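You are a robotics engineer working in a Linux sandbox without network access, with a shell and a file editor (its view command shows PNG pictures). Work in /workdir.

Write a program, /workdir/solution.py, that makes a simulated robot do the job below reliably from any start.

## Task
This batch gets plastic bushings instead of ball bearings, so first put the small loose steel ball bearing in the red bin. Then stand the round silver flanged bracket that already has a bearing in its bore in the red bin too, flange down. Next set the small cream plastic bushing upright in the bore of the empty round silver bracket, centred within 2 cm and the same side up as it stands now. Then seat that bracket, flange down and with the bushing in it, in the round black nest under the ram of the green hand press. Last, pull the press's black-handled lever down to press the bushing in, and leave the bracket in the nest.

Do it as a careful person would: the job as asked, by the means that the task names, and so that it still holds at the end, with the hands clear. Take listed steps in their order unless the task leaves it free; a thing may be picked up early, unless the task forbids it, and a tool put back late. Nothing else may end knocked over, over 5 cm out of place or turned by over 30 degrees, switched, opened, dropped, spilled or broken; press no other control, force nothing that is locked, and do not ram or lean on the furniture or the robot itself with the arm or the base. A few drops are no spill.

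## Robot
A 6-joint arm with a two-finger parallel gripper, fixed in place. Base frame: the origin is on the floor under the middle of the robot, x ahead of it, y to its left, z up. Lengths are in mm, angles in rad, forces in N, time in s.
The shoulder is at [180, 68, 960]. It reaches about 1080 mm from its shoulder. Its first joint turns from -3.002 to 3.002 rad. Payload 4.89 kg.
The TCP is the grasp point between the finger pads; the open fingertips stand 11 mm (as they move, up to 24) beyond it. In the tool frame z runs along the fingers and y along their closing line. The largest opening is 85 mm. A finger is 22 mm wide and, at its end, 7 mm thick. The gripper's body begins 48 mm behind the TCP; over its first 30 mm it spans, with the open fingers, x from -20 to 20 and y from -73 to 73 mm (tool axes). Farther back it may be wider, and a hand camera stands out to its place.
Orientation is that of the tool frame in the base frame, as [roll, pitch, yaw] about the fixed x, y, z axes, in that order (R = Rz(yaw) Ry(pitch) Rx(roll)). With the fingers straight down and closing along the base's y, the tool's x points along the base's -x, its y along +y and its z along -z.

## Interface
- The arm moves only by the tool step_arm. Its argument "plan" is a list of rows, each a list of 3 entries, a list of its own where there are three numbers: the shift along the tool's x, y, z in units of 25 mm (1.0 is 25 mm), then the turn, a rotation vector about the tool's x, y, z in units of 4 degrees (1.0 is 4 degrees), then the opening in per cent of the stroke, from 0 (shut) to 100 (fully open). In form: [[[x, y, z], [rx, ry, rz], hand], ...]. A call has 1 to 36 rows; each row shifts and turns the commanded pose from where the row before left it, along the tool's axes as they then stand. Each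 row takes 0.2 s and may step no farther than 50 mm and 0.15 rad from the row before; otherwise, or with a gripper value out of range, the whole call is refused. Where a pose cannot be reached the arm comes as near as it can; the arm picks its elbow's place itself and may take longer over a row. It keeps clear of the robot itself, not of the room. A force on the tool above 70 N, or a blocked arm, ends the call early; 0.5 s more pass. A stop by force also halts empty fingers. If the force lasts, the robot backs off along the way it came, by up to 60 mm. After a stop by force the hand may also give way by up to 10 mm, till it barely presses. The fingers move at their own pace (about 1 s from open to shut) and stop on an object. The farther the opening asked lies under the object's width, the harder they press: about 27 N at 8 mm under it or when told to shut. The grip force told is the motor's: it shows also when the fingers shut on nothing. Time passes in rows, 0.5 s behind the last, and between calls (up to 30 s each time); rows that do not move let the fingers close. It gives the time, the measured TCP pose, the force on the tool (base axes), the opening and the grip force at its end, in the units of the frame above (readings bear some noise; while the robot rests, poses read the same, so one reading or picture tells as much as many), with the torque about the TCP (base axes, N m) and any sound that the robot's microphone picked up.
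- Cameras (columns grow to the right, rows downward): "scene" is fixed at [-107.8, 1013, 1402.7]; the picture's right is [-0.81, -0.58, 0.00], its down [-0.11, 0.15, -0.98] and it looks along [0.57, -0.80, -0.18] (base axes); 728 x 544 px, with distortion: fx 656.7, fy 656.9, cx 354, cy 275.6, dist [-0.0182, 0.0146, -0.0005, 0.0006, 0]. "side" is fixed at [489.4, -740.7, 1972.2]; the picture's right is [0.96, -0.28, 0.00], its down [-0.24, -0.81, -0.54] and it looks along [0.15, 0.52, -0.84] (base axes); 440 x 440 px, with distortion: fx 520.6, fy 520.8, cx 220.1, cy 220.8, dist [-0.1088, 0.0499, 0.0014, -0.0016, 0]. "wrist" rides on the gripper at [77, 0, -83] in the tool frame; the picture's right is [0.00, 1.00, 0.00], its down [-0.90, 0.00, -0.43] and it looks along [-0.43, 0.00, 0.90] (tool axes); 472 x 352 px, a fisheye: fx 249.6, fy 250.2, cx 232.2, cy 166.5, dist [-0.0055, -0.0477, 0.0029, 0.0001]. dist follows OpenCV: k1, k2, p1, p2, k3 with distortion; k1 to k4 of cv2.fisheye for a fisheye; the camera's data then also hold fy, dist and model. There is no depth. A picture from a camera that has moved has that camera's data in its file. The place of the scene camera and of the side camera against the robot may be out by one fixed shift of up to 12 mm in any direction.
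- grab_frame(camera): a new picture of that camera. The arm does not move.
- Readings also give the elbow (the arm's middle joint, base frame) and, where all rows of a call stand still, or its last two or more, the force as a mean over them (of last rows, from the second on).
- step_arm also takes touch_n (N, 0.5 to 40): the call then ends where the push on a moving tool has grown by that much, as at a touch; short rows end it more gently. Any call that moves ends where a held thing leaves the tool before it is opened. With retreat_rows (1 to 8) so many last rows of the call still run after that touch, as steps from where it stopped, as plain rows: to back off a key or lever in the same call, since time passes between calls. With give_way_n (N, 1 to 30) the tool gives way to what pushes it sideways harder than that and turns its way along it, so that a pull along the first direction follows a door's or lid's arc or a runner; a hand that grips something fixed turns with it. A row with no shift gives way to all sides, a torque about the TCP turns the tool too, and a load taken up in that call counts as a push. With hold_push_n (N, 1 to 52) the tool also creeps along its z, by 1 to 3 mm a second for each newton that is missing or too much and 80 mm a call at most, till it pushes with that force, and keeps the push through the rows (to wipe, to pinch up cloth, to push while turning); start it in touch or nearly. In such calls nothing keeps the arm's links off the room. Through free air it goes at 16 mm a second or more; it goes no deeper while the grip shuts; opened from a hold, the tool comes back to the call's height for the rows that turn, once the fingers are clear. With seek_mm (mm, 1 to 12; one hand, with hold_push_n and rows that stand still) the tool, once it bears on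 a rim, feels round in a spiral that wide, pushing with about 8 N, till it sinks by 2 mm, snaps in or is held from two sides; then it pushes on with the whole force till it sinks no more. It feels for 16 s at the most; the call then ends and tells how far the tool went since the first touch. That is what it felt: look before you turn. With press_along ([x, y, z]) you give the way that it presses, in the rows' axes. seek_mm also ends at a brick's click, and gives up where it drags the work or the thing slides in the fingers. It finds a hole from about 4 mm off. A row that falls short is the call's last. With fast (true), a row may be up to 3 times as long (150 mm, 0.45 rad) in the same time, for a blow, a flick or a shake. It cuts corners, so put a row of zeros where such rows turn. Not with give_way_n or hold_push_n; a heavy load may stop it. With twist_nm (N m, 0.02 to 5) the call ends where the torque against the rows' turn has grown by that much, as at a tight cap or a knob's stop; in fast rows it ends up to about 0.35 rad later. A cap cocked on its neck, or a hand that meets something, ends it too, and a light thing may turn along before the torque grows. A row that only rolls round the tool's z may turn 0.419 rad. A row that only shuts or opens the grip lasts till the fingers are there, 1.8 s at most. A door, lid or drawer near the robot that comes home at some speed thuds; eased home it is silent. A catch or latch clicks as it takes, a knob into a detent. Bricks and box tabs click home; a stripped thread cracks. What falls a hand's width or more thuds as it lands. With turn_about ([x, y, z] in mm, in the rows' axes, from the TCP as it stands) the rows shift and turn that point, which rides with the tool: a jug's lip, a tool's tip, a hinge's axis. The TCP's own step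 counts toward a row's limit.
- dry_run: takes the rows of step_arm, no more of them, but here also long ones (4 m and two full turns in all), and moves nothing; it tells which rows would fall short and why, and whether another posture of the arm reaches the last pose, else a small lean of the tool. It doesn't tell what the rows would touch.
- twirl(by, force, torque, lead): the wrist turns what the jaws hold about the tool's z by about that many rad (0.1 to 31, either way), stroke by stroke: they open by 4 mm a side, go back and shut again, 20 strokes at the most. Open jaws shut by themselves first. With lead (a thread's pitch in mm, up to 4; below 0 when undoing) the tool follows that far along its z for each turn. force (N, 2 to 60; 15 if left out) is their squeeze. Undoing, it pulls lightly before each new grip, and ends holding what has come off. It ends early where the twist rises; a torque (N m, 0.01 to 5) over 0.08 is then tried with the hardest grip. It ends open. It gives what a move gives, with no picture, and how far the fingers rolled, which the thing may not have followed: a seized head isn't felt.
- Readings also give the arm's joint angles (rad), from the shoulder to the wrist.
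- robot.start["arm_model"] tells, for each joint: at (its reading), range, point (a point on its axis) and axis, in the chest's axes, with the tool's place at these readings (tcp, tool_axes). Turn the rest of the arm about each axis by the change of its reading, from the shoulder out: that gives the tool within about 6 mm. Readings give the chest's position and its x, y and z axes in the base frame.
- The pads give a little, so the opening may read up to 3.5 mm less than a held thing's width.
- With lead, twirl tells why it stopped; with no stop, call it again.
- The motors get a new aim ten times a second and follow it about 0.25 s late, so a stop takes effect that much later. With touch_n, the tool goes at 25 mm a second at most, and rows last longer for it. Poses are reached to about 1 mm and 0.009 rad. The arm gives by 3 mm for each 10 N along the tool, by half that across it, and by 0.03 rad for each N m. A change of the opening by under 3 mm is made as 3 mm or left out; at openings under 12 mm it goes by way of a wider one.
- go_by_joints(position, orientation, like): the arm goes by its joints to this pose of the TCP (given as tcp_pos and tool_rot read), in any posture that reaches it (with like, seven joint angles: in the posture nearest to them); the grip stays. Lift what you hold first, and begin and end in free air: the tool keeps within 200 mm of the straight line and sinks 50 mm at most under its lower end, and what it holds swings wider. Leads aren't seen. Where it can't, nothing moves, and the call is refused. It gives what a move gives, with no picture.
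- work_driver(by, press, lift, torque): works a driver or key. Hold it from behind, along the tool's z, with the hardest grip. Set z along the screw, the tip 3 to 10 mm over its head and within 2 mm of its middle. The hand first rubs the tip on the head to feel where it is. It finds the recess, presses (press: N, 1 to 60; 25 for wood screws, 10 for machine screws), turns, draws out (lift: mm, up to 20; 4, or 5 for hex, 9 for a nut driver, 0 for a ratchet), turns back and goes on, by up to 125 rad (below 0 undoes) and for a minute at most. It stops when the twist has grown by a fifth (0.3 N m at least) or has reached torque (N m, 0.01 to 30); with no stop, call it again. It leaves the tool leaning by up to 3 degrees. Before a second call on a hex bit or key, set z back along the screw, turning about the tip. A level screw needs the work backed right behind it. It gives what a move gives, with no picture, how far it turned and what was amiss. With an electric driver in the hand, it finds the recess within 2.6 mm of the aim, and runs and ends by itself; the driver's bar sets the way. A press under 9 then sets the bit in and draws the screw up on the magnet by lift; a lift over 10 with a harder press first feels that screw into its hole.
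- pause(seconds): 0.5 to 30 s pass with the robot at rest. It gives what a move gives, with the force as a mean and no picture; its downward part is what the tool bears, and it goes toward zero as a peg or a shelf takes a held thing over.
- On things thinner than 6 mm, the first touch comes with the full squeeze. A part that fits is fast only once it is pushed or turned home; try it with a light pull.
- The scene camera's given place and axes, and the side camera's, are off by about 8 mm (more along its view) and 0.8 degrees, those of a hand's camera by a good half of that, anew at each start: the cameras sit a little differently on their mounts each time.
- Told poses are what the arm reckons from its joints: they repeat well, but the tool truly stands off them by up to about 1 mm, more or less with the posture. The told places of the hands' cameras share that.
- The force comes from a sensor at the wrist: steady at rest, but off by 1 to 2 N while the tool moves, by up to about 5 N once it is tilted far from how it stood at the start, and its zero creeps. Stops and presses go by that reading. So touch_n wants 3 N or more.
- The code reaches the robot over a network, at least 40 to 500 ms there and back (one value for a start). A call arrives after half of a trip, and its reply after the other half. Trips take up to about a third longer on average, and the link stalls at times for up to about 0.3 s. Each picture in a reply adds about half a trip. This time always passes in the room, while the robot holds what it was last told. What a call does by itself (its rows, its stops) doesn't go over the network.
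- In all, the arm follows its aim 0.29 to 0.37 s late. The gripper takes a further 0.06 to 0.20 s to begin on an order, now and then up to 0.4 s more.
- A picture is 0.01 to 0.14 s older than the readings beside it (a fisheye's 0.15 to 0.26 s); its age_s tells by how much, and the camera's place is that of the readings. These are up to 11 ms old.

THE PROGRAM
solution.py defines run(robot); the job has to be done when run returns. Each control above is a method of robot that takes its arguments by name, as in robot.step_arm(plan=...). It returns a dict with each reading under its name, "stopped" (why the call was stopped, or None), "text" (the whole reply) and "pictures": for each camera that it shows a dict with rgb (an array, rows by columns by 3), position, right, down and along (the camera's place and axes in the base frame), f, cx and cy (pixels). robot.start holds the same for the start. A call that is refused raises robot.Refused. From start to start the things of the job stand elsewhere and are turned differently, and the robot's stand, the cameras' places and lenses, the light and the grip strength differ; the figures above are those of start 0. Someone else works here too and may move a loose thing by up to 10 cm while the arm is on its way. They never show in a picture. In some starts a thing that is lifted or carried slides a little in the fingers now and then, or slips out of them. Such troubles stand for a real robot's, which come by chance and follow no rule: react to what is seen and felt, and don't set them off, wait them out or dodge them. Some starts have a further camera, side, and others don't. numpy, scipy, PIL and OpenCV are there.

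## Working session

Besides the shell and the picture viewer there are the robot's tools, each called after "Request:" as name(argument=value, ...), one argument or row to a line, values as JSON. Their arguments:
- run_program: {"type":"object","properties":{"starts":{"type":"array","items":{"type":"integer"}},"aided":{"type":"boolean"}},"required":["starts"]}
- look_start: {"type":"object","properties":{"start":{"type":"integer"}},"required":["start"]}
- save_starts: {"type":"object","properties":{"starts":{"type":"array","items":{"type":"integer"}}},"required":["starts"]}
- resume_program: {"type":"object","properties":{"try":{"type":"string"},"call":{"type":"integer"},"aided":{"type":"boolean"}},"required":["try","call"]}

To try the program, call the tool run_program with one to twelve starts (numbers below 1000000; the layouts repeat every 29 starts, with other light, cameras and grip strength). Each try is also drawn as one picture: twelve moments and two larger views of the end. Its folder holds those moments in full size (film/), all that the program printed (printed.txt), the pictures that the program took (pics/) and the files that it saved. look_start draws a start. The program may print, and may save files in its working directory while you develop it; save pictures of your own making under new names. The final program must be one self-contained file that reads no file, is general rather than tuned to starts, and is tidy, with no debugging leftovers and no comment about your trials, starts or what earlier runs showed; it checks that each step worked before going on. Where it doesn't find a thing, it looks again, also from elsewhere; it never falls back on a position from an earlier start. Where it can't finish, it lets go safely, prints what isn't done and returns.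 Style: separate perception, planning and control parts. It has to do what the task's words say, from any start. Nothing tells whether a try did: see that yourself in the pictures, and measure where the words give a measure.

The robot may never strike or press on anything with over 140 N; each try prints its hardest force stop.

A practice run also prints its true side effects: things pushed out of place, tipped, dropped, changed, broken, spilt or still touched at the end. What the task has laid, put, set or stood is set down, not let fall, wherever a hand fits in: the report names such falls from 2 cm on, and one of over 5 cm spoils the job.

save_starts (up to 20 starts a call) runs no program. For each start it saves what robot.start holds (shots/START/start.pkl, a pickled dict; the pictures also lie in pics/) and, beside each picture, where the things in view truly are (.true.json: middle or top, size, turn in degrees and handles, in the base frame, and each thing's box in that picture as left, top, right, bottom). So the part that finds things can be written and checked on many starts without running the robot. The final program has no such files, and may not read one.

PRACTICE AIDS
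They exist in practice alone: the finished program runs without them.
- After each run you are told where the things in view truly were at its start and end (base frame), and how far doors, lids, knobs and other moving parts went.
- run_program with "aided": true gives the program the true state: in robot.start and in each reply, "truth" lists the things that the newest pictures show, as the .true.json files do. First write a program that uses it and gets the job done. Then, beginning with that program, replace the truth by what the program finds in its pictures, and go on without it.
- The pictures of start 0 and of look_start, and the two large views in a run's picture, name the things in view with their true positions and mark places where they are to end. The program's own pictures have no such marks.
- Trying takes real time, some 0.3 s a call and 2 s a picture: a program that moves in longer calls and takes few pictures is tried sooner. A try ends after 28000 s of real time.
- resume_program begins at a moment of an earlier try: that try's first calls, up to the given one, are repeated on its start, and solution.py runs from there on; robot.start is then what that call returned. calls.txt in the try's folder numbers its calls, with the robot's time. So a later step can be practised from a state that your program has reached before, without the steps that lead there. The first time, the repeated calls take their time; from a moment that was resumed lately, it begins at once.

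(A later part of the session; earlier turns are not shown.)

View /workdir/v/m_wrist.png

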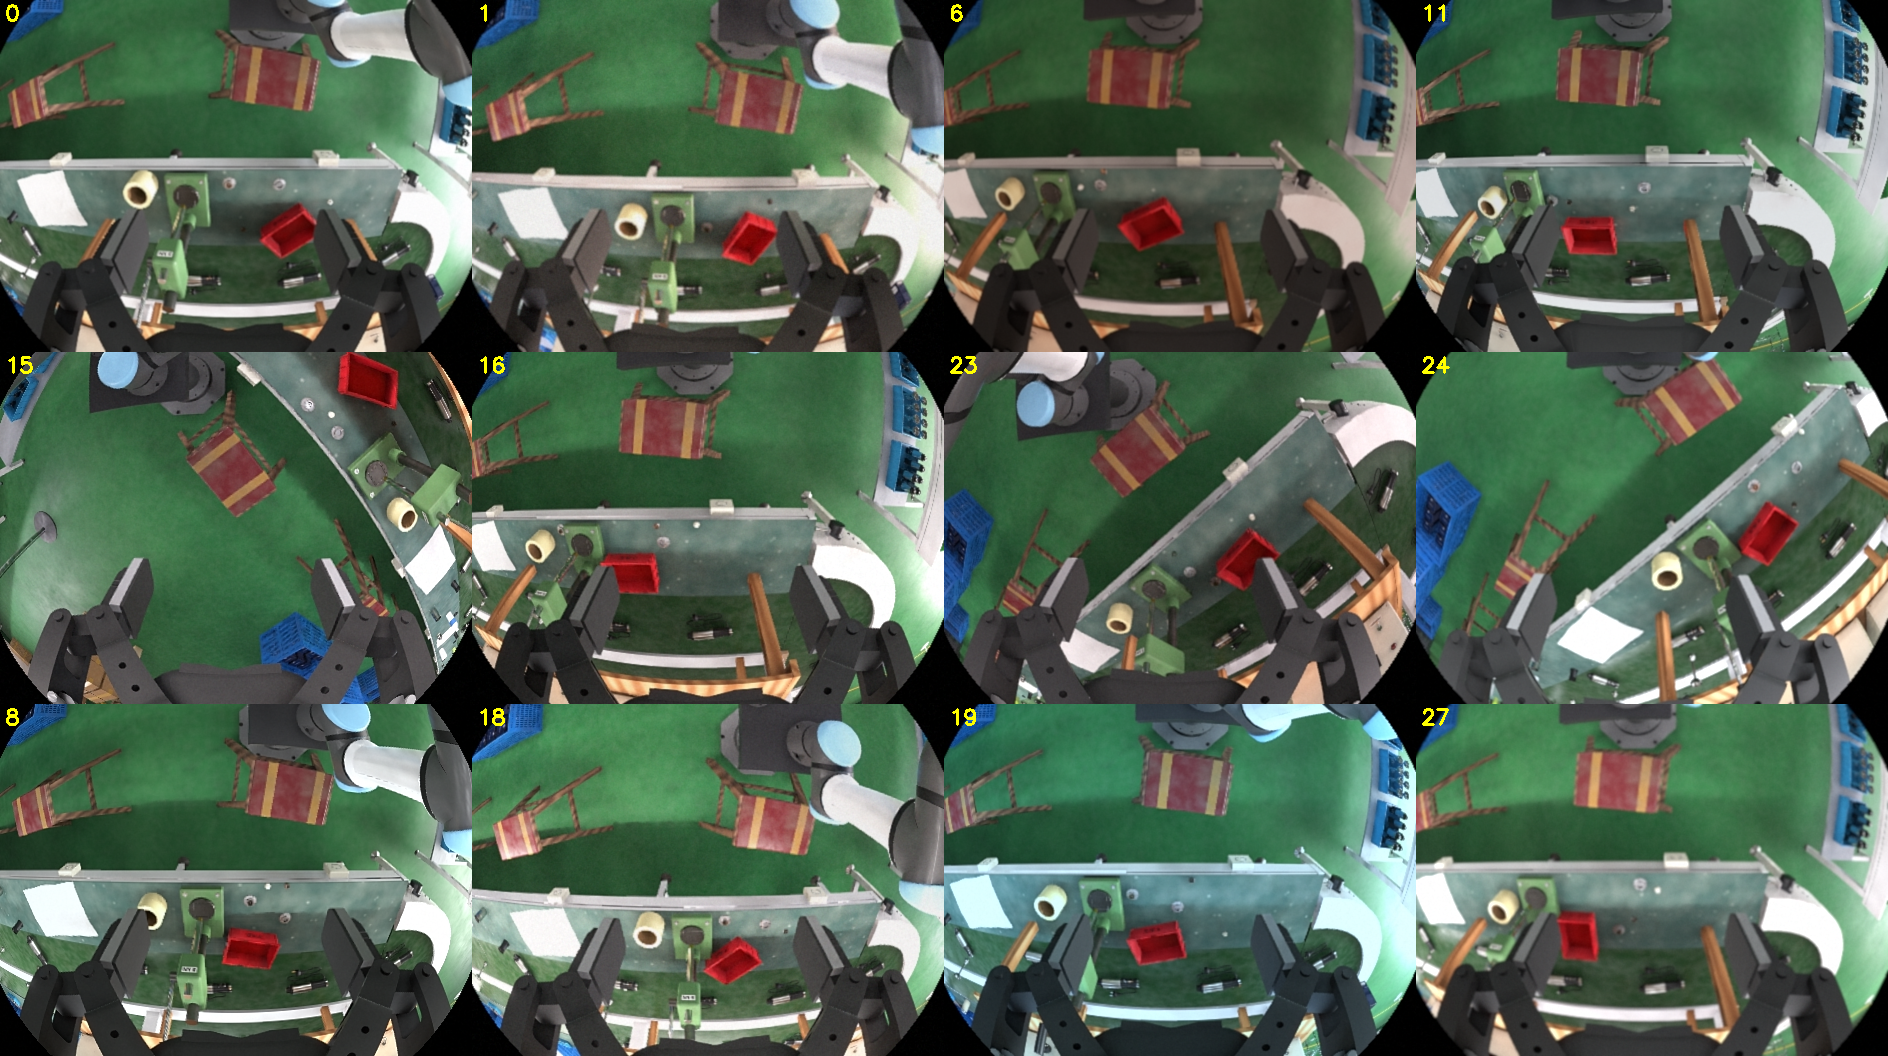

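View /workdir/v/m_scene.png

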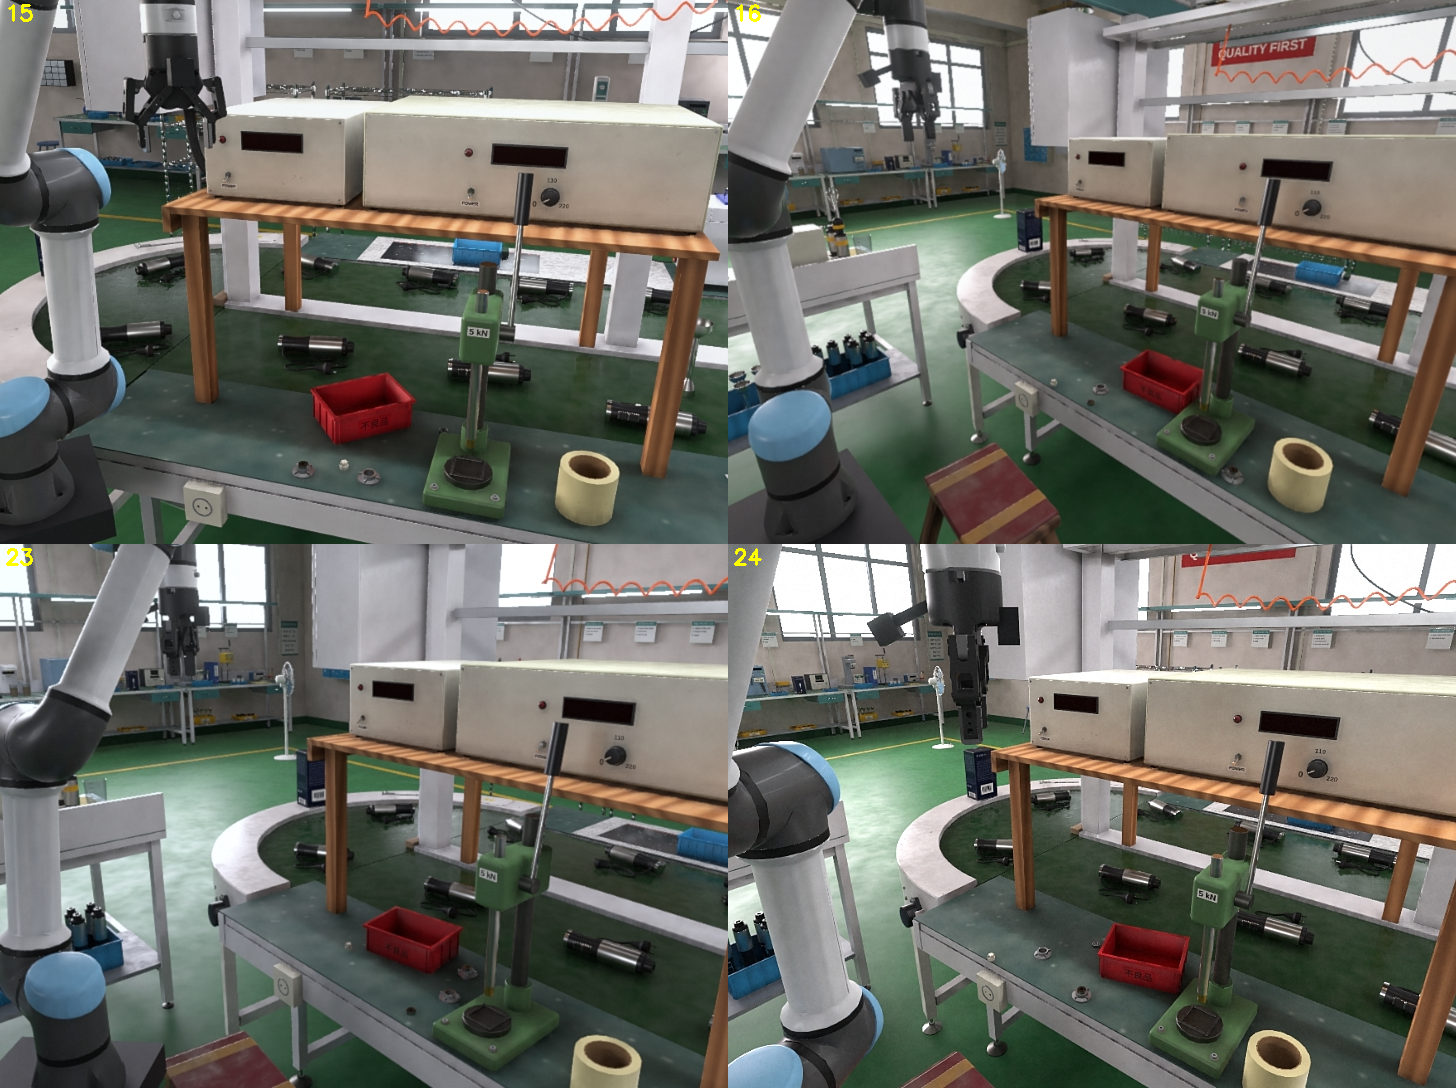

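View /workdir/v/m_side.png

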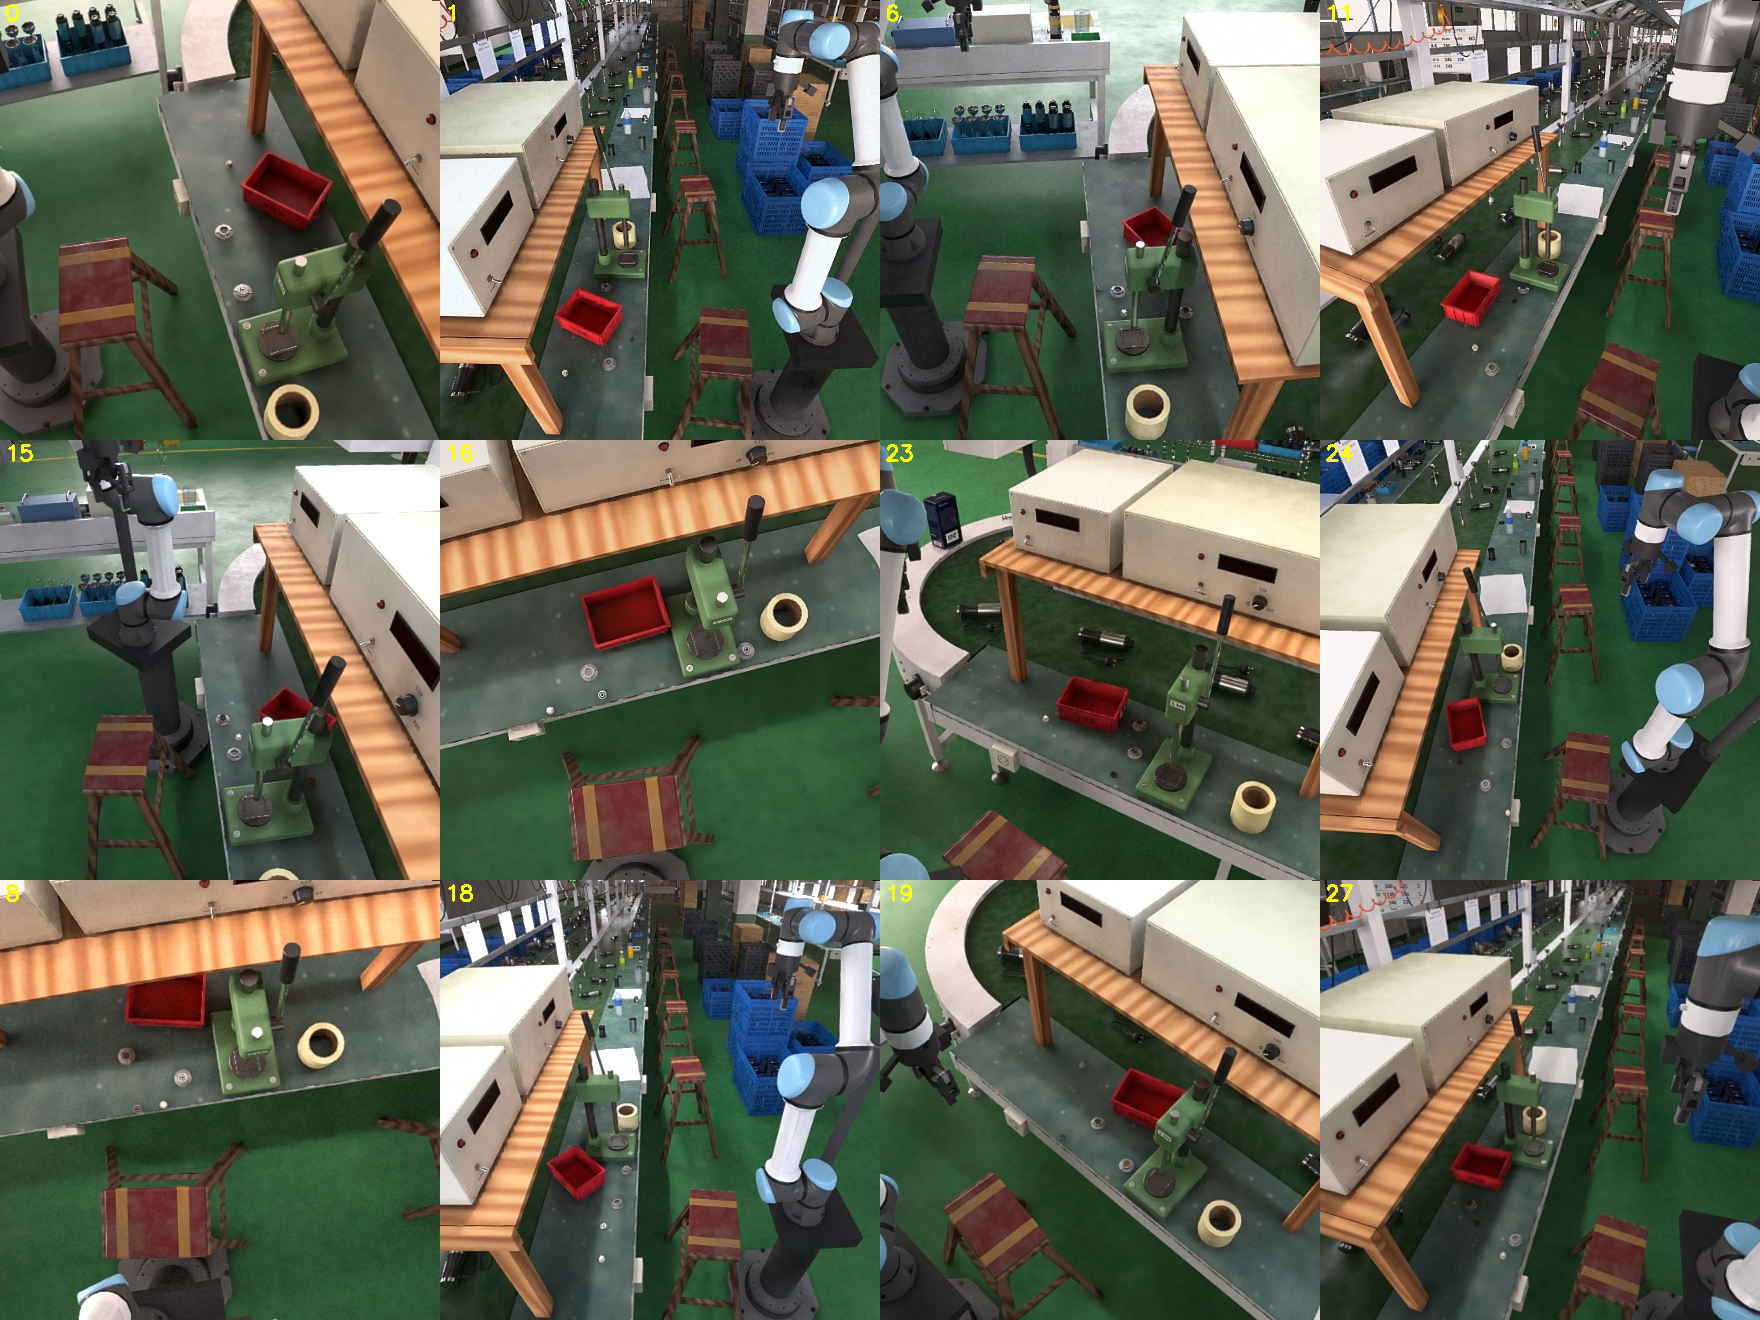

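```bash
cd /workdir; cat > dev.py <<'E'
import pickle, json, glob, numpy as np, cv2
def load(i): return pickle.load(open(f'shots/{i}/start.pkl','rb'))
def truth(i):
    T={}
    for f in glob.glob(f'shots/{i}/pics/*.true.json'):
        for t in json.load(open(f))['things']:
            T[t['name']+('_top' if 'top' in t else '')]=t
    return T
def frame(i):
    T=truth(i); n=np.array(T['line press nest_top']['top']); a=np.radians(T['line press nest_top']['yaw']+90)
    R=np.array([[np.cos(a),-np.sin(a),0],[np.sin(a),np.cos(a),0],[0,0,1]])
    return R,np.array([n[0],n[1],0.])
def K(p): return np.array([[p['f'],0,p['cx']],[0,p['fy'],p['cy']],[0,0,1.]])
def Rc(p): return np.array([p['right'],p['down'],p['along']])
def proj(p,P):
    P=np.atleast_2d(np.asarray(P,float)); c=(P-np.array(p['position']))@Rc(p).T
    if p['model']=='fisheye':
        r=np.hypot(c[:,0],c[:,1]); th=np.arctan2(r,c[:,2]); k=p['dist']
        d=th*(1+k[0]*th**2+k[1]*th**4+k[2]*th**6+k[3]*th**8)/np.maximum(r,1e-9)
        return np.c_[p['cx']+p['f']*d*c[:,0],p['cy']+p['fy']*d*c[:,1]]
    return cv2.projectPoints(c,np.zeros(3),np.zeros(3),K(p),np.array(p['dist'],float))[0][:,0]
def ray(p,uv):
    uv=np.array(uv,float).reshape(-1,1,2)
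    if p['model']=='fisheye': n=cv2.fisheye.undistortPoints(uv,K(p),np.array(p['dist'],float))[:,0]
    else: n=cv2.undistortPoints(uv,K(p),np.array(p['dist'],float))[:,0]
    d=np.c_[n,np.ones(len(n))]@Rc(p); return d/np.linalg.norm(d,axis=1,keepdims=True)
def inroom(i,p):
    R,o=frame(i); q=dict(p); q['position']=R.T@(np.array(p['position'])-o)
    for k in('right','down','along'): q[k]=R.T@np.array(p[k])
    return q
def tri(obs):
    A=np.zeros((3,3));b=np.zeros(3)
    for p,uv in obs:
        d=ray(p,uv)[0]; M=np.eye(3)-np.outer(d,d); A+=M; b+=M@p['position']
    X=np.linalg.solve(A,b); return X.round(0),[np.round(proj(p,X)[0]-uv,1).tolist() for p,uv in obs]
E
python3 - <<'E'
from dev import *
for i in range(29):
    R,o=frame(i); T=truth(i)
    f=lambda p:(R.T@(np.array(p)-o))[:2].round().astype(int).tolist()
    print(i,'rob',f([60,0,0]),'brg',f(T['ball bearing']['centre']),'load',f(T['loaded bearing bracket']['centre']),'empty',f(T['bearing bracket']['centre']),'bush',f(T['drive coupling']['centre']),'bin',f(T['red reject bin']['centre']),(T['red reject bin']['yaw']-T['line press nest_top']['yaw']-90)%180)
S={i:inroom(i,load(i)['pictures']['scene']) for i in (0,15,16,23,24)}
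def o(i,u,v):
    dx,dy={0:(0,0),15:(0,0),16:(728,0),23:(0,544),24:(728,544)}[i]; return (S[i],np.array([u-dx,v-dy]))
print('shelf left front top',tri([o(15,163,203),o(16,1036,200),o(23,308,739),o(24,985,751)]))
print('left leg foot',tri([o(15,207,402),o(16,1059,336),o(23,336,913),o(24,1027,909)]))
print('right leg foot',tri([o(15,655,477),o(16,1396,495),o(0,420,362)]))
print('tape top',tri([o(15,589,462),o(16,1302,455),o(23,608,1052),o(24,1280,1046),o(0,447,354)]))
print('ram top',tri([o(15,482,291),o(16,1221,281),o(23,494,841),o(24,1217,857)]))
print('col top',tri([o(15,487,264),o(16,1240,261),o(23,520,838),o(24,1237,829),o(0,372,226)]))
print('ram tip',tri([o(15,469,446),o(16,1204,411),o(23,489,995),o(24,1201,1000),o(0,406,364)]))
print('lever top',tri([o(15,526,175),o(16,1273,180),o(23,560,725),o(24,1276,743),o(0,393,151)]))
E
```

```text
0 rob [-680, 380] brg [185, 216] load [-37, 159] empty [-31, 347] bush [53, 570] bin [169, 407] 131.0
1 rob [-730, 380] brg [-41, 383] load [88, 134] empty [33, 484] bush [182, 520] bin [123, 310] 154.0
2 rob [-680, 380] brg [20, 186] load [76, 382] empty [-24, 483] bush [40, 537] bin [196, 521] 171.0
3 rob [-680, 380] brg [-61, 321] load [118, 158] empty [200, 175] bush [-30, 578] bin [156, 493] 125.0
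4 rob [-730, 380] brg [-3, 136] load [-71, 133] empty [64, 129] bush [-42, 448] bin [133, 413] 17.0
5 rob [-730, 380] brg [-6, 114] load [-64, 154] empty [151, 349] bush [-33, 532] bin [148, 215] 168.0
6 rob [-730, 430] brg [-79, 231] load [181, 110] empty [-20, 210] bush [-10, 124] bin [135, 405] 119.0
7 rob [-680, 380] brg [2, 282] load [-67, 207] empty [160, 176] bush [121, 547] bin [169, 406] 77.0
8 rob [-680, 380] brg [-79, 319] load [-14, 182] empty [72, 329] bush [-79, 246] bin [206, 190] 78.0
9 rob [-680, 380] brg [201, 256] load [127, 173] empty [44, 262] bush [0, 328] bin [127, 436] 110.0
10 rob [-680, 380] brg [66, 198] load [-59, 107] empty [-66, 235] bush [150, 499] bin [140, 352] 87.0
11 rob [-730, 430] brg [68, 193] load [63, 117] empty [-3, 499] bush [94, 451] bin [214, 270] 92.0
12 rob [-680, 380] brg [13, 466] load [134, 134] empty [18, 115] bush [22, 545] bin [181, 326] 28.0
13 rob [-680, 380] brg [48, 132] load [-11, 288] empty [0, 463] bush [135, 513] bin [143, 328] 91.0
14 rob [-680, 380] brg [-32, 246] load [91, 146] empty [27, 256] bush [205, 328] bin [171, 500] 96.0
15 rob [-332, 788] brg [197, 78] load [-44, 344] empty [-25, 203] bush [-2, 265] bin [191, 277] 130.0
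16 rob [-730, 430] brg [-67, 307] load [-47, -107] empty [2, 328] bush [-73, 455] bin [127, 190] 92.0
17 rob [-680, 380] brg [-10, 98] load [109, 114] empty [-38, 300] bush [102, 619] bin [204, 300] 95.0
18 rob [-730, 380] brg [26, 404] load [-45, 133] empty [-18, 305] bush [18, 529] bin [160, 170] 135.0
19 rob [-730, 380] brg [-72, 348] load [-9, 123] empty [46, 296] bush [187, 501] bin [207, 214] 105.0
20 rob [-680, 380] brg [160, 223] load [-58, 363] empty [20, 388] bush [-2, 436] bin [184, 388] 28.0
21 rob [-680, 380] brg [234, 245] load [-28, 355] empty [-21, 275] bush [53, 578] bin [149, 355] 6.0
22 rob [-680, 380] brg [240, 197] load [43, 379] empty [-33, 284] bush [-48, 343] bin [200, 437] 76.0
23 rob [-698, 337] brg [-48, 165] load [175, 187] empty [60, 148] bush [45, 481] bin [157, 358] 100.0
24 rob [-698, 337] brg [141, 377] load [-49, 283] empty [16, 469] bush [-82, 569] bin [134, 216] 108.0
25 rob [-680, 380] brg [44, 97] load [194, 114] empty [27, 360] bush [-80, 246] bin [210, 282] 104.0
26 rob [-680, 380] brg [-54, 375] load [44, 256] empty [-65, 452] bush [36, 425] bin [202, 355] 100.0
27 rob [-730, 380] brg [113, 386] load [168, 320] empty [-47, 412] bush [-24, 477] bin [182, 151] 179.0
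28 rob [-730, 380] brg [49, 254] load [36, 129] empty [32, 351] bush [1, 441] bin [189, 345] 164.0
shelf left front top (array([ 131.,  741., 1288.]), [[0.6, 6.2], [-4.1, 0.4], [-5.7, 2.3], [10.5, -8.1]])
left leg foot (array([212., 711., 739.]), [[2.2, 2.4], [-1.4, 1.5], [-3.1, 2.9], [3.0, -7.0]])
right leg foot (array([ 173., -393.,  744.]), [[2.7, 3.4], [-3.1, -0.2], [-1.6, -2.2]])
tape top (array([   2., -224.,  855.]), [[-2.7, 7.7], [-7.1, 2.2], [-28.3, -3.3], [37.3, 5.4], [-6.0, -6.2]])
ram top (array([2.000e+01, 1.000e+00, 1.192e+03]), [[0.5, 4.6], [-6.2, -0.1], [-0.0, 0.0], [7.4, -4.6]])
col top (array([  97.,   -5., 1214.]), [[2.9, 8.2], [-6.9, 3.4], [0.4, -15.1], [6.7, 1.0], [-0.7, 1.6]])
ram tip (array([ -3.,  -7., 868.]), [[6.4, 2.8], [-3.8, -0.7], [-8.0, 1.0], [6.5, -2.2], [-3.0, -0.8]])
lever top (array([  79.,  -66., 1410.]), [[3.5, 3.0], [-4.1, 0.8], [-9.0, 3.1], [11.5, -6.0], [-2.2, -0.7]])
```

```bash
cd /workdir; cat > explib.py <<'E'
import numpy as np, pickle
from scipy.spatial.transform import Rotation as Rot
def orient(heading, tilt):
    """fingers lean forward (along heading) by tilt; degrees"""
    return Rot.from_euler('z',heading,degrees=True).as_matrix()@Rot.from_euler('y',-tilt,degrees=True).as_matrix()@np.diag([-1.,1,-1])
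class Arm:
    def __init__(s,robot):
        s.r=robot; s.last=robot.start; s.grip=100; s.log=[]
    @property
    def p(s): return np.array(s.last['tcp_pos'],float)
    @property
    def R(s): return Rot.from_euler('xyz',s.last['tool_rot']).as_matrix()
    def go(s,p,R=None,grip=None,step=40,still=1,**kw):
        if grip is not None: s.grip=grip
        p0,R0=s.p,s.R; R=R0 if R is None else R
        rv=Rot.from_matrix(R0.T@R).as_rotvec(); d=np.array(p,float)-p0
        n=int(max(1,np.ceil(np.linalg.norm(d)/step),np.ceil(np.linalg.norm(rv)/0.13)))
        rows=[]
        for i in range(n):
            Ri=R0@Rot.from_rotvec(rv*i/n).as_matrix()
            rows.append([(Ri.T@d/n/25).tolist(),(np.degrees(rv)/n/4).tolist(),s.grip])
        rows+=[[[0,0,0],[0,0,0],s.grip]]*still
        while rows:
            s.last=s.r.step_arm(plan=rows[:36],**kw); rows=rows[36:]
        L=s.last
        print('go',np.round(p,1),'->',L['tcp_pos'],'rot err',np.round(Rot.from_matrix(R.T@s.R).as_rotvec(),4),'F',L['ft_force'],'w',L['gripper_width'],L['stopped'],list(L.get('pictures',{})),'t',L['t'])
        return L
    def snap(s,name,cam='wrist'):
        r=s.r.grab_frame(camera=cam); pickle.dump(r,open(name+'.pkl','wb')); return r
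E
cat explib.py > solution.py; cat >> solution.py <<'E'
def run(robot):
    a=Arm(robot); T={t['name']+('_top' if 'top' in t else ''):t for t in robot.start['truth']}
    r=a.go([450,-50,1300],orient(0,0)); print(r['text']); print(r.keys())
    r=a.snap('s0'); print(r['text']); print(r.keys())
    a.go([650,-50,1100],orient(0,0)); a.snap('s1')
    for nm in ('drive coupling','bearing bracket','loaded bearing bracket','ball bearing'):
        c=np.array(T[nm]['centre'])
        a.go([c[0]-30,c[1],900],orient(0,0 if c[0]<850 else 15)); a.snap(nm.replace(' ','_')+'_far')
        a.go([c[0],c[1],795],orient(0,0 if c[0]<850 else 15)); a.snap(nm.replace(' ','_')+'_near')
        a.go([c[0]-30,c[1],900])
    a.go([620,-200,900],orient(0,45)); a.snap('n0')
    a.go([620,-380,880],orient(0,45)); a.snap('n1')
    a.go([690,-380,840],orient(0,55)); a.snap('n2'); a.snap('n2scene','scene'); a.snap('n2side','side')
    a.go([600,-380,900],orient(0,55))
    a.go([600,-420,1150],orient(0,80)); a.snap('l0')
    a.go([650,-435,1350],orient(0,80)); a.snap('l1')
E
```

```text
(no output)
```

Request:
run_program(
  starts=[0],
  aided=true,
)

```text
start 0: the program ran to its end; ended at 44 s after 37 calls; force stops 0; side effects: reject bin was pushed out of place; picture: runs/003_start0/film.png
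truly, at the start (base frame, mm): ball bearing middle [925.0, -164.0, 754.0], turned 40.0 degrees; red reject bin middle [909.0, 27.0, 787.0], turned -49.0 degrees; loaded bearing bracket middle [703.0, -221.0, 758.0], turned 66.0 degrees; red reject bin top [909.0, 27.0, 753.0], turned -49.0 degrees; drive coupling middle [793.0, 190.0, 758.0], turned 129.0 degrees; bearing bracket middle [709.0, -33.0, 758.0], turned 88.0 degrees; line press nest top [740.0, -380.0, 800.0], turned -90.0 degrees; line press lever middle [799.0, -434.0, 1265.0], turned to -0.0 degrees (shut 0.0, open 100.0)
truly, at the end (base frame, mm): ball bearing middle [925.0, -164.0, 754.0], turned 40.0 degrees; red reject bin middle [881.0, 71.0, 787.0], turned -49.0 degrees; loaded bearing bracket middle [703.0, -221.0, 758.0], turned 66.0 degrees; red reject bin top [881.0, 71.0, 753.0], turned -49.0 degrees; drive coupling middle [793.0, 190.0, 758.0], turned 129.0 degrees; bearing bracket middle [709.0, -33.0, 758.0], turned 88.0 degrees; line press nest top [740.0, -380.0, 800.0], turned -90.0 degrees; line press lever middle [799.0, -434.0, 1265.0], turned to -0.0 degrees (shut 0.0, open 100.0); voltage source dial middle [937.0, -485.0, 1332.0], turned to 0.0 degrees (shut 0.0, open 240.0); voltage source power switch middle [936.0, -325.0, 1326.0], turned to -0.0 degrees (shut 0.0, open 50.0); line press ram middle [740.0, -380.0, 1025.0], slid to 0.0 (shut 0.0, open 40.0)
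truly, parts that move: line press lever turns from 0 (shut) to 100 (open) degrees: -0 at the start, -0 to -0 on the way, -0 at the end; line press ram slides from 0 (shut) to 40 (open) mm: 0 at the start, 0 to 0 on the way, 0 at the end; ball bearing slides from 0 (shut) to 6 (open) mm: 0 at the start, 0 to 0 on the way, 0 at the end; voltage source dial turns from 0 (shut) to 240 (open) degrees: 0 at the start, 0 to 0 on the way, 0 at the end; voltage source power switch turns from 0 (shut) to 50 (open) degrees: -0 at the start, -0 to -0 on the way, -0 at the end
pper_width', 'grasp_force', 'joint angles', 'elbow', "joints allow a turn about the tool's z of", 'chest position', 'chest axes', 'truth', 'pictures'])
taken
dict_keys(['stopped', 'text', 'taken', 'truth', 'pictures'])
go [ 650  -50 1100] -> [649.6, -49.7, 1099.2] rot err [0.0004 0.     0.0016] F [-0.4, -0.8, 0.0] w 85.3 None [] t 5.2
go [763. 190. 900.] -> [763.0, 190.9, 900.8] rot err [0.0004 0.     0.0016] F [0.2, -1.2, 0.7] w 85.3 None [] t 8.3
go [793. 190. 795.] -> [792.6, 189.6, 796.4] rot err [ 0.0086 -0.002  -0.0036] F [-1.7, 1.1, 4.6] w 85.3 None [] t 10.2
go [763. 190. 900.] -> [763.5, 188.8, 898.9] rot err [-0.008  0.004 -0.003] F [0.6, -0.7, -1.0] w 85.3 None [] t 12.0
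go [679. -33. 900.] -> [677.8, -33.1, 899.4] rot err [-0.0016 -0.      0.0016] F [0.3, 0.0, 0.0] w 85.3 None [] t 14.2
go [709. -33. 795.] -> [709.6, -33.3, 795.0] rot err [-0.0006  0.002   0.0016] F [0.5, -1.1, 0.5] w 85.3 None [] t 16.1
go [679. -33. 900.] -> [678.6, -32.2, 900.1] rot err [ 0.    -0.002 -0.   ] F [0.4, -0.5, 0.4] w 85.3 None [] t 17.9
go [ 673. -221.  900.] -> [673.1, -221.6, 899.8] rot err [-0.0016 -0.      0.0016] F [0.9, 0.1, 0.3] w 85.3 None [] t 19.9
go [ 703. -221.  795.] -> [703.2, -220.6, 795.4] rot err [-0.0006 -0.      0.0016] F [0.6, -0.4, 0.2] w 85.3 None [] t 21.8
go [ 673. -221.  900.] -> [673.0, -220.8, 899.7] rot err [0. 0. 0.] F [0.6, -0.7, -0.5] w 85.3 None [] t 23.6
go [ 895. -164.  900.] -> [895.0, -162.9, 900.2] rot err [ 0.0047 -0.0012 -0.0035] F [1.5, -1.1, 0.4] w 85.3 None [] t 25.9
go [ 925. -164.  795.] -> [924.7, -163.4, 794.8] rot err [-0.0025 -0.0032 -0.0035] F [0.2, 0.0, -0.2] w 85.3 None [] t 27.7
go [ 895. -164.  900.] -> [895.3, -164.4, 900.2] rot err [ 0.0005 -0.      0.0019] F [1.0, -0.7, 0.0] w 85.3 None [] t 29.6
go [ 620 -200  900] -> [619.9, -199.7, 900.8] rot err [0.0007 0.0014 0.0011] F [1.9, -0.9, 1.3] w 85.3 None [] t 32.0
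go [ 620 -380  880] -> [620.0, -380.6, 879.8] rot err [-0.0005  0.0034  0.0011] F [1.4, 0.5, 1.4] w 85.3 None [] t 34.2
go [ 690 -380  840] -> [690.3, -380.1, 839.7] rot err [ 0.0003 -0.0041 -0.0009] F [2.0, -0.6, 0.6] w 85.3 None [] t 36.1
go [ 600 -380  900] -> [600.4, -380.1, 899.7] rot err [-0.0019 -0.0051 -0.0009] F [2.2, -0.4, 1.0] w 85.3 None [] t 38.5
go [ 600 -420 1150] -> [601.8, -420.8, 1150.5] rot err [-0.0029  0.0083 -0.0016] F [1.7, -0.6, 1.2] w 85.3 None [] t 40.9
go [ 650 -435 1350] -> [649.6, -435.0, 1350.5] rot err [ 0.0049 -0.0017  0.0015] F [1.2, -0.7, 0.9] w 85.3 None [] t 43.4
```

```bash
cd /workdir; ls -R runs/003_start0 | head -70; head -c 2500 runs/003_start0/printed.txt; head -8 runs/003_start0/calls.txt; python3 - <<'E'
import pickle,glob,os
for n in ['s0','s1','drive_coupling_far','drive_coupling_near','bearing_bracket_far','loaded_bearing_bracket_far','ball_bearing_far','ball_bearing_near','n0','n1']:
    f=glob.glob(f'runs/003_start0/**/{n}.pkl',recursive=True)[0]
    r=pickle.load(open(f,'rb')); print(n,[t.get('centre') for t in r['truth'] if 'bin' in t['name']])
E
```

```text
runs/003_start0:
ball_bearing_far.pkl
ball_bearing_near.pkl
bearing_bracket_far.pkl
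bearing_bracket_near.pkl
calls.txt
drive_coupling_far.pkl
drive_coupling_near.pkl
film
film.png
l0.pkl
l1.pkl
loaded_bearing_bracket_far.pkl
loaded_bearing_bracket_near.pkl
n0.pkl
n1.pkl
n2.pkl
n2scene.pkl
n2side.pkl
pics
printed.txt
s0.pkl
s1.pkl
solution.py

runs/003_start0/film:
00_0s.png
01_5s.png
02_10s.png
03_10s.png
04_16s.png
05_22s.png
06_28s.png
07_34s.png
08_37s.png
09_37s.png
10_43s.png
11_44s.png

runs/003_start0/pics:
000_scene.json
000_scene.png
000_side.json
000_side.png
000_wrist.json
000_wrist.png
002_wrist.json
002_wrist.png
005_wrist.json
005_wrist.png
007_wrist.json
007_wrist.png
009_wrist.json
009_wrist.png
013_wrist.json
013_wrist.png
016_wrist.json
016_wrist.png
019_wrist.json
019_wrist.png
022_wrist.json
022_wrist.png
025_wrist.json
025_wrist.png
028_wrist.json
028_wrist.png
031_wrist.json
031_wrist.png
034_wrist.json
034_wrist.png
go [ 450  -50 1300] -> [450.1, -50.0, 1300.0] rot err [0.0004 0.     0.0016] F [-0.6, -0.6, -0.2] w 85.3 None [] t 2.4
t: 2.4
tcp_pos: [450.1, -50.0, 1300.0]
tool_rot: [3.142, 0.0, 3.14]
ft_force: [-0.6, -0.6, -0.2]
ft_torque: [0.07, -0.1, 0.0]
gripper_width: 85.3
grasp_force: 0.1
joint angles: [-0.475, -0.202, 0.0, 1.337, 1.134, 1.571, -0.473]
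elbow: [-13.0, 44.8, 1376.0]
joints allow a turn about the tool's z of: [3.491, -2.443]
chest position: [0.0, -0.1, 960.1]
chest axes: [[1.0, 0.0001, 0.0], [-0.0001, 1.0, 0.0], [0.0, 0.0, 1.0]]
dict_keys(['stopped', 'text', 't', 'tcp_pos', 'tool_rot', 'ft_force', 'ft_torque', 'gripper_width', 'grasp_force', 'joint angles', 'elbow', "joints allow a turn about the tool's z of", 'chest position', 'chest axes', 'truth', 'pictures'])
taken
dict_keys(['stopped', 'text', 'taken', 'truth', 'pictures'])
go [ 650  -50 1100] -> [649.6, -49.7, 1099.2] rot err [0.0004 0.     0.0016] F [-0.4, -0.8, 0.0] w 85.3 None [] t 5.2
go [763. 190. 900.] -> [763.0, 190.9, 900.8] rot err [0.0004 0.     0.0016] F [0.2, -1.2, 0.7] w 85.3 None [] t 8.3
go [793. 190. 795.] -> [792.6, 189.6, 796.4] rot err [ 0.0086 -0.002  -0.0036] F [-1.7, 1.1, 4.6] w 85.3 None [] t 10.2
go [763. 190. 900.] -> [763.5, 188.8, 898.9] rot err [-0.008  0.004 -0.003] F [0.6, -0.7, -1.0] w 85.3 None [] t 12.0
go [679. -33. 900.] -> [677.8, -33.1, 899.4] rot err [-0.0016 -0.      0.0016] F [0.3, 0.0, 0.0] w 85.3 None [] t 14.2
go [709. -33. 795.] -> [709.6, -33.3, 795.0] rot err [-0.0006  0.002   0.0016] F [0.5, -1.1, 0.5] w 85.3 None [] t 16.1
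go [679. -33. 900.] -> [678.6, -32.2, 900.1] rot err [ 0.    -0.002 -0.   ] F [0.4, -0.5, 0.4] w 85.3 None [] t 17.9
go [ 673. -221.  900.] -> [673.1, -221.6, 899.8] rot err [-0.0016 -0.      0.0016] F [0.9, 0.1, 0.3] w 85.3 None [] t 19.9
go [ 703. -221.  795.] -> [703.2, -220.6, 795.4] rot err [-0.0006 -0.      0.0016] F [0.6, -0.4, 0.2] w 85.3 None [] t 21.8
go [ 673. -221.  900.] -> [673.0, -220.8, 899.7] rot err [0. 0. 0.] F [0.6, -0.7, -0.5] w 85.3 None [] t 23.6
go [ 895. -164.  900.] -> [895.0, -162.9, 900.2] rot err [ 0.0047 -0.0012 -0.0035] F [1.5, -1.1, 0.4] w 85.3 None [] t 25.9
go [ 925. -164.  795.] -> [924.7, -163.4, 794.8] rot err [-0.0025 -0.0032 -0.0035] F [0.2, 0.0, -0.2] w 85.3 None [] t 27.7
go [ 895. -164.  900.] -> [895.3, -164.4, 900.2] rot err [ 0.0005 -0.      0.0019] F [1.0, -0.7, 0.0] w 85.3 None [] t 29.6
go [ 620 -200  900] -> [619.9, -199.7, 900.8] rot err [0.0007 0.0014 0.0011] F [1.9, -0.9, 1.3] 1 2.4 s step_arm
2 2.5 s grab_frame
3 5.2 s step_arm
4 5.4 s grab_frame
5 8.3 s step_arm
6 8.5 s grab_frame
7 10.2 s step_arm
8 10.3 s grab_frame
s0 [[909.0, 27.0, 787.0], None]
s1 [[909.0, 27.0, 787.0], None]
drive_coupling_far [[909.0, 27.0, 787.0], None]
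drive_coupling_near [[881.0, 71.0, 787.0], None]
bearing_bracket_far [[881.0, 71.0, 787.0], None]
loaded_bearing_bracket_far [[881.0, 71.0, 787.0], None]
ball_bearing_far [[881.0, 71.0, 787.0], None]
ball_bearing_near [[881.0, 71.0, 787.0], None]
n0 [[881.0, 71.0, 787.0], None]
n1 [[881.0, 71.0, 787.0], None]
```

View /workdir/runs/003_start0/film.png

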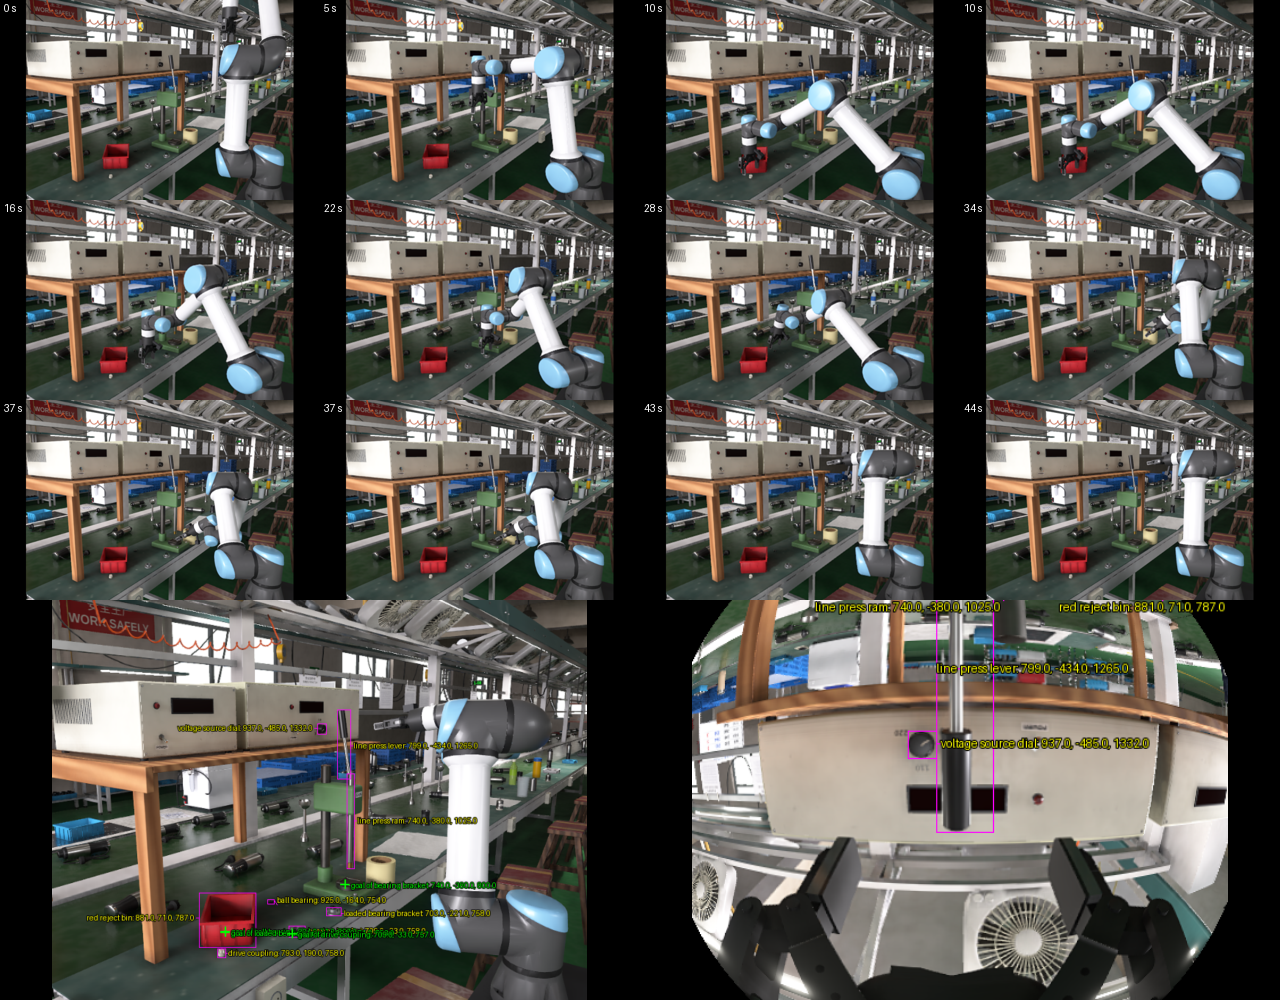

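```bash
cd /workdir; cat >> dev.py <<'E'
def pk(run,n):
    r=pickle.load(open(f'runs/{run}/{n}.pkl','rb')); return list(r['pictures'].values())[0]
def grid(ims,cols,out,s=1):
    ims=[cv2.resize(np.ascontiguousarray(i[:,:,::-1]),None,fx=s,fy=s,interpolation=cv2.INTER_CUBIC) for i in ims]
    while len(ims)%cols: ims.append(np.zeros_like(ims[0]))
    cv2.imwrite(out,np.vstack([np.hstack(ims[k:k+cols]) for k in range(0,len(ims),cols)]))
E
python3 - <<'E'
from dev import *
r='003_start0'
grid([pk(r,n)['rgb'] for n in ['s0','s1','drive_coupling_far','ball_bearing_far']],2,'v/a.png',1.7)
grid([pk(r,n+'_near')['rgb'][60:260,136:336] for n in ['drive_coupling','bearing_bracket','loaded_bearing_bracket','ball_bearing']],4,'v/b.png',2.4)
grid([pk(r,n)['rgb'] for n in ['n0','n1','n2','l0']],2,'v/c.png',1.7)
E
```

```text
(no output)
```

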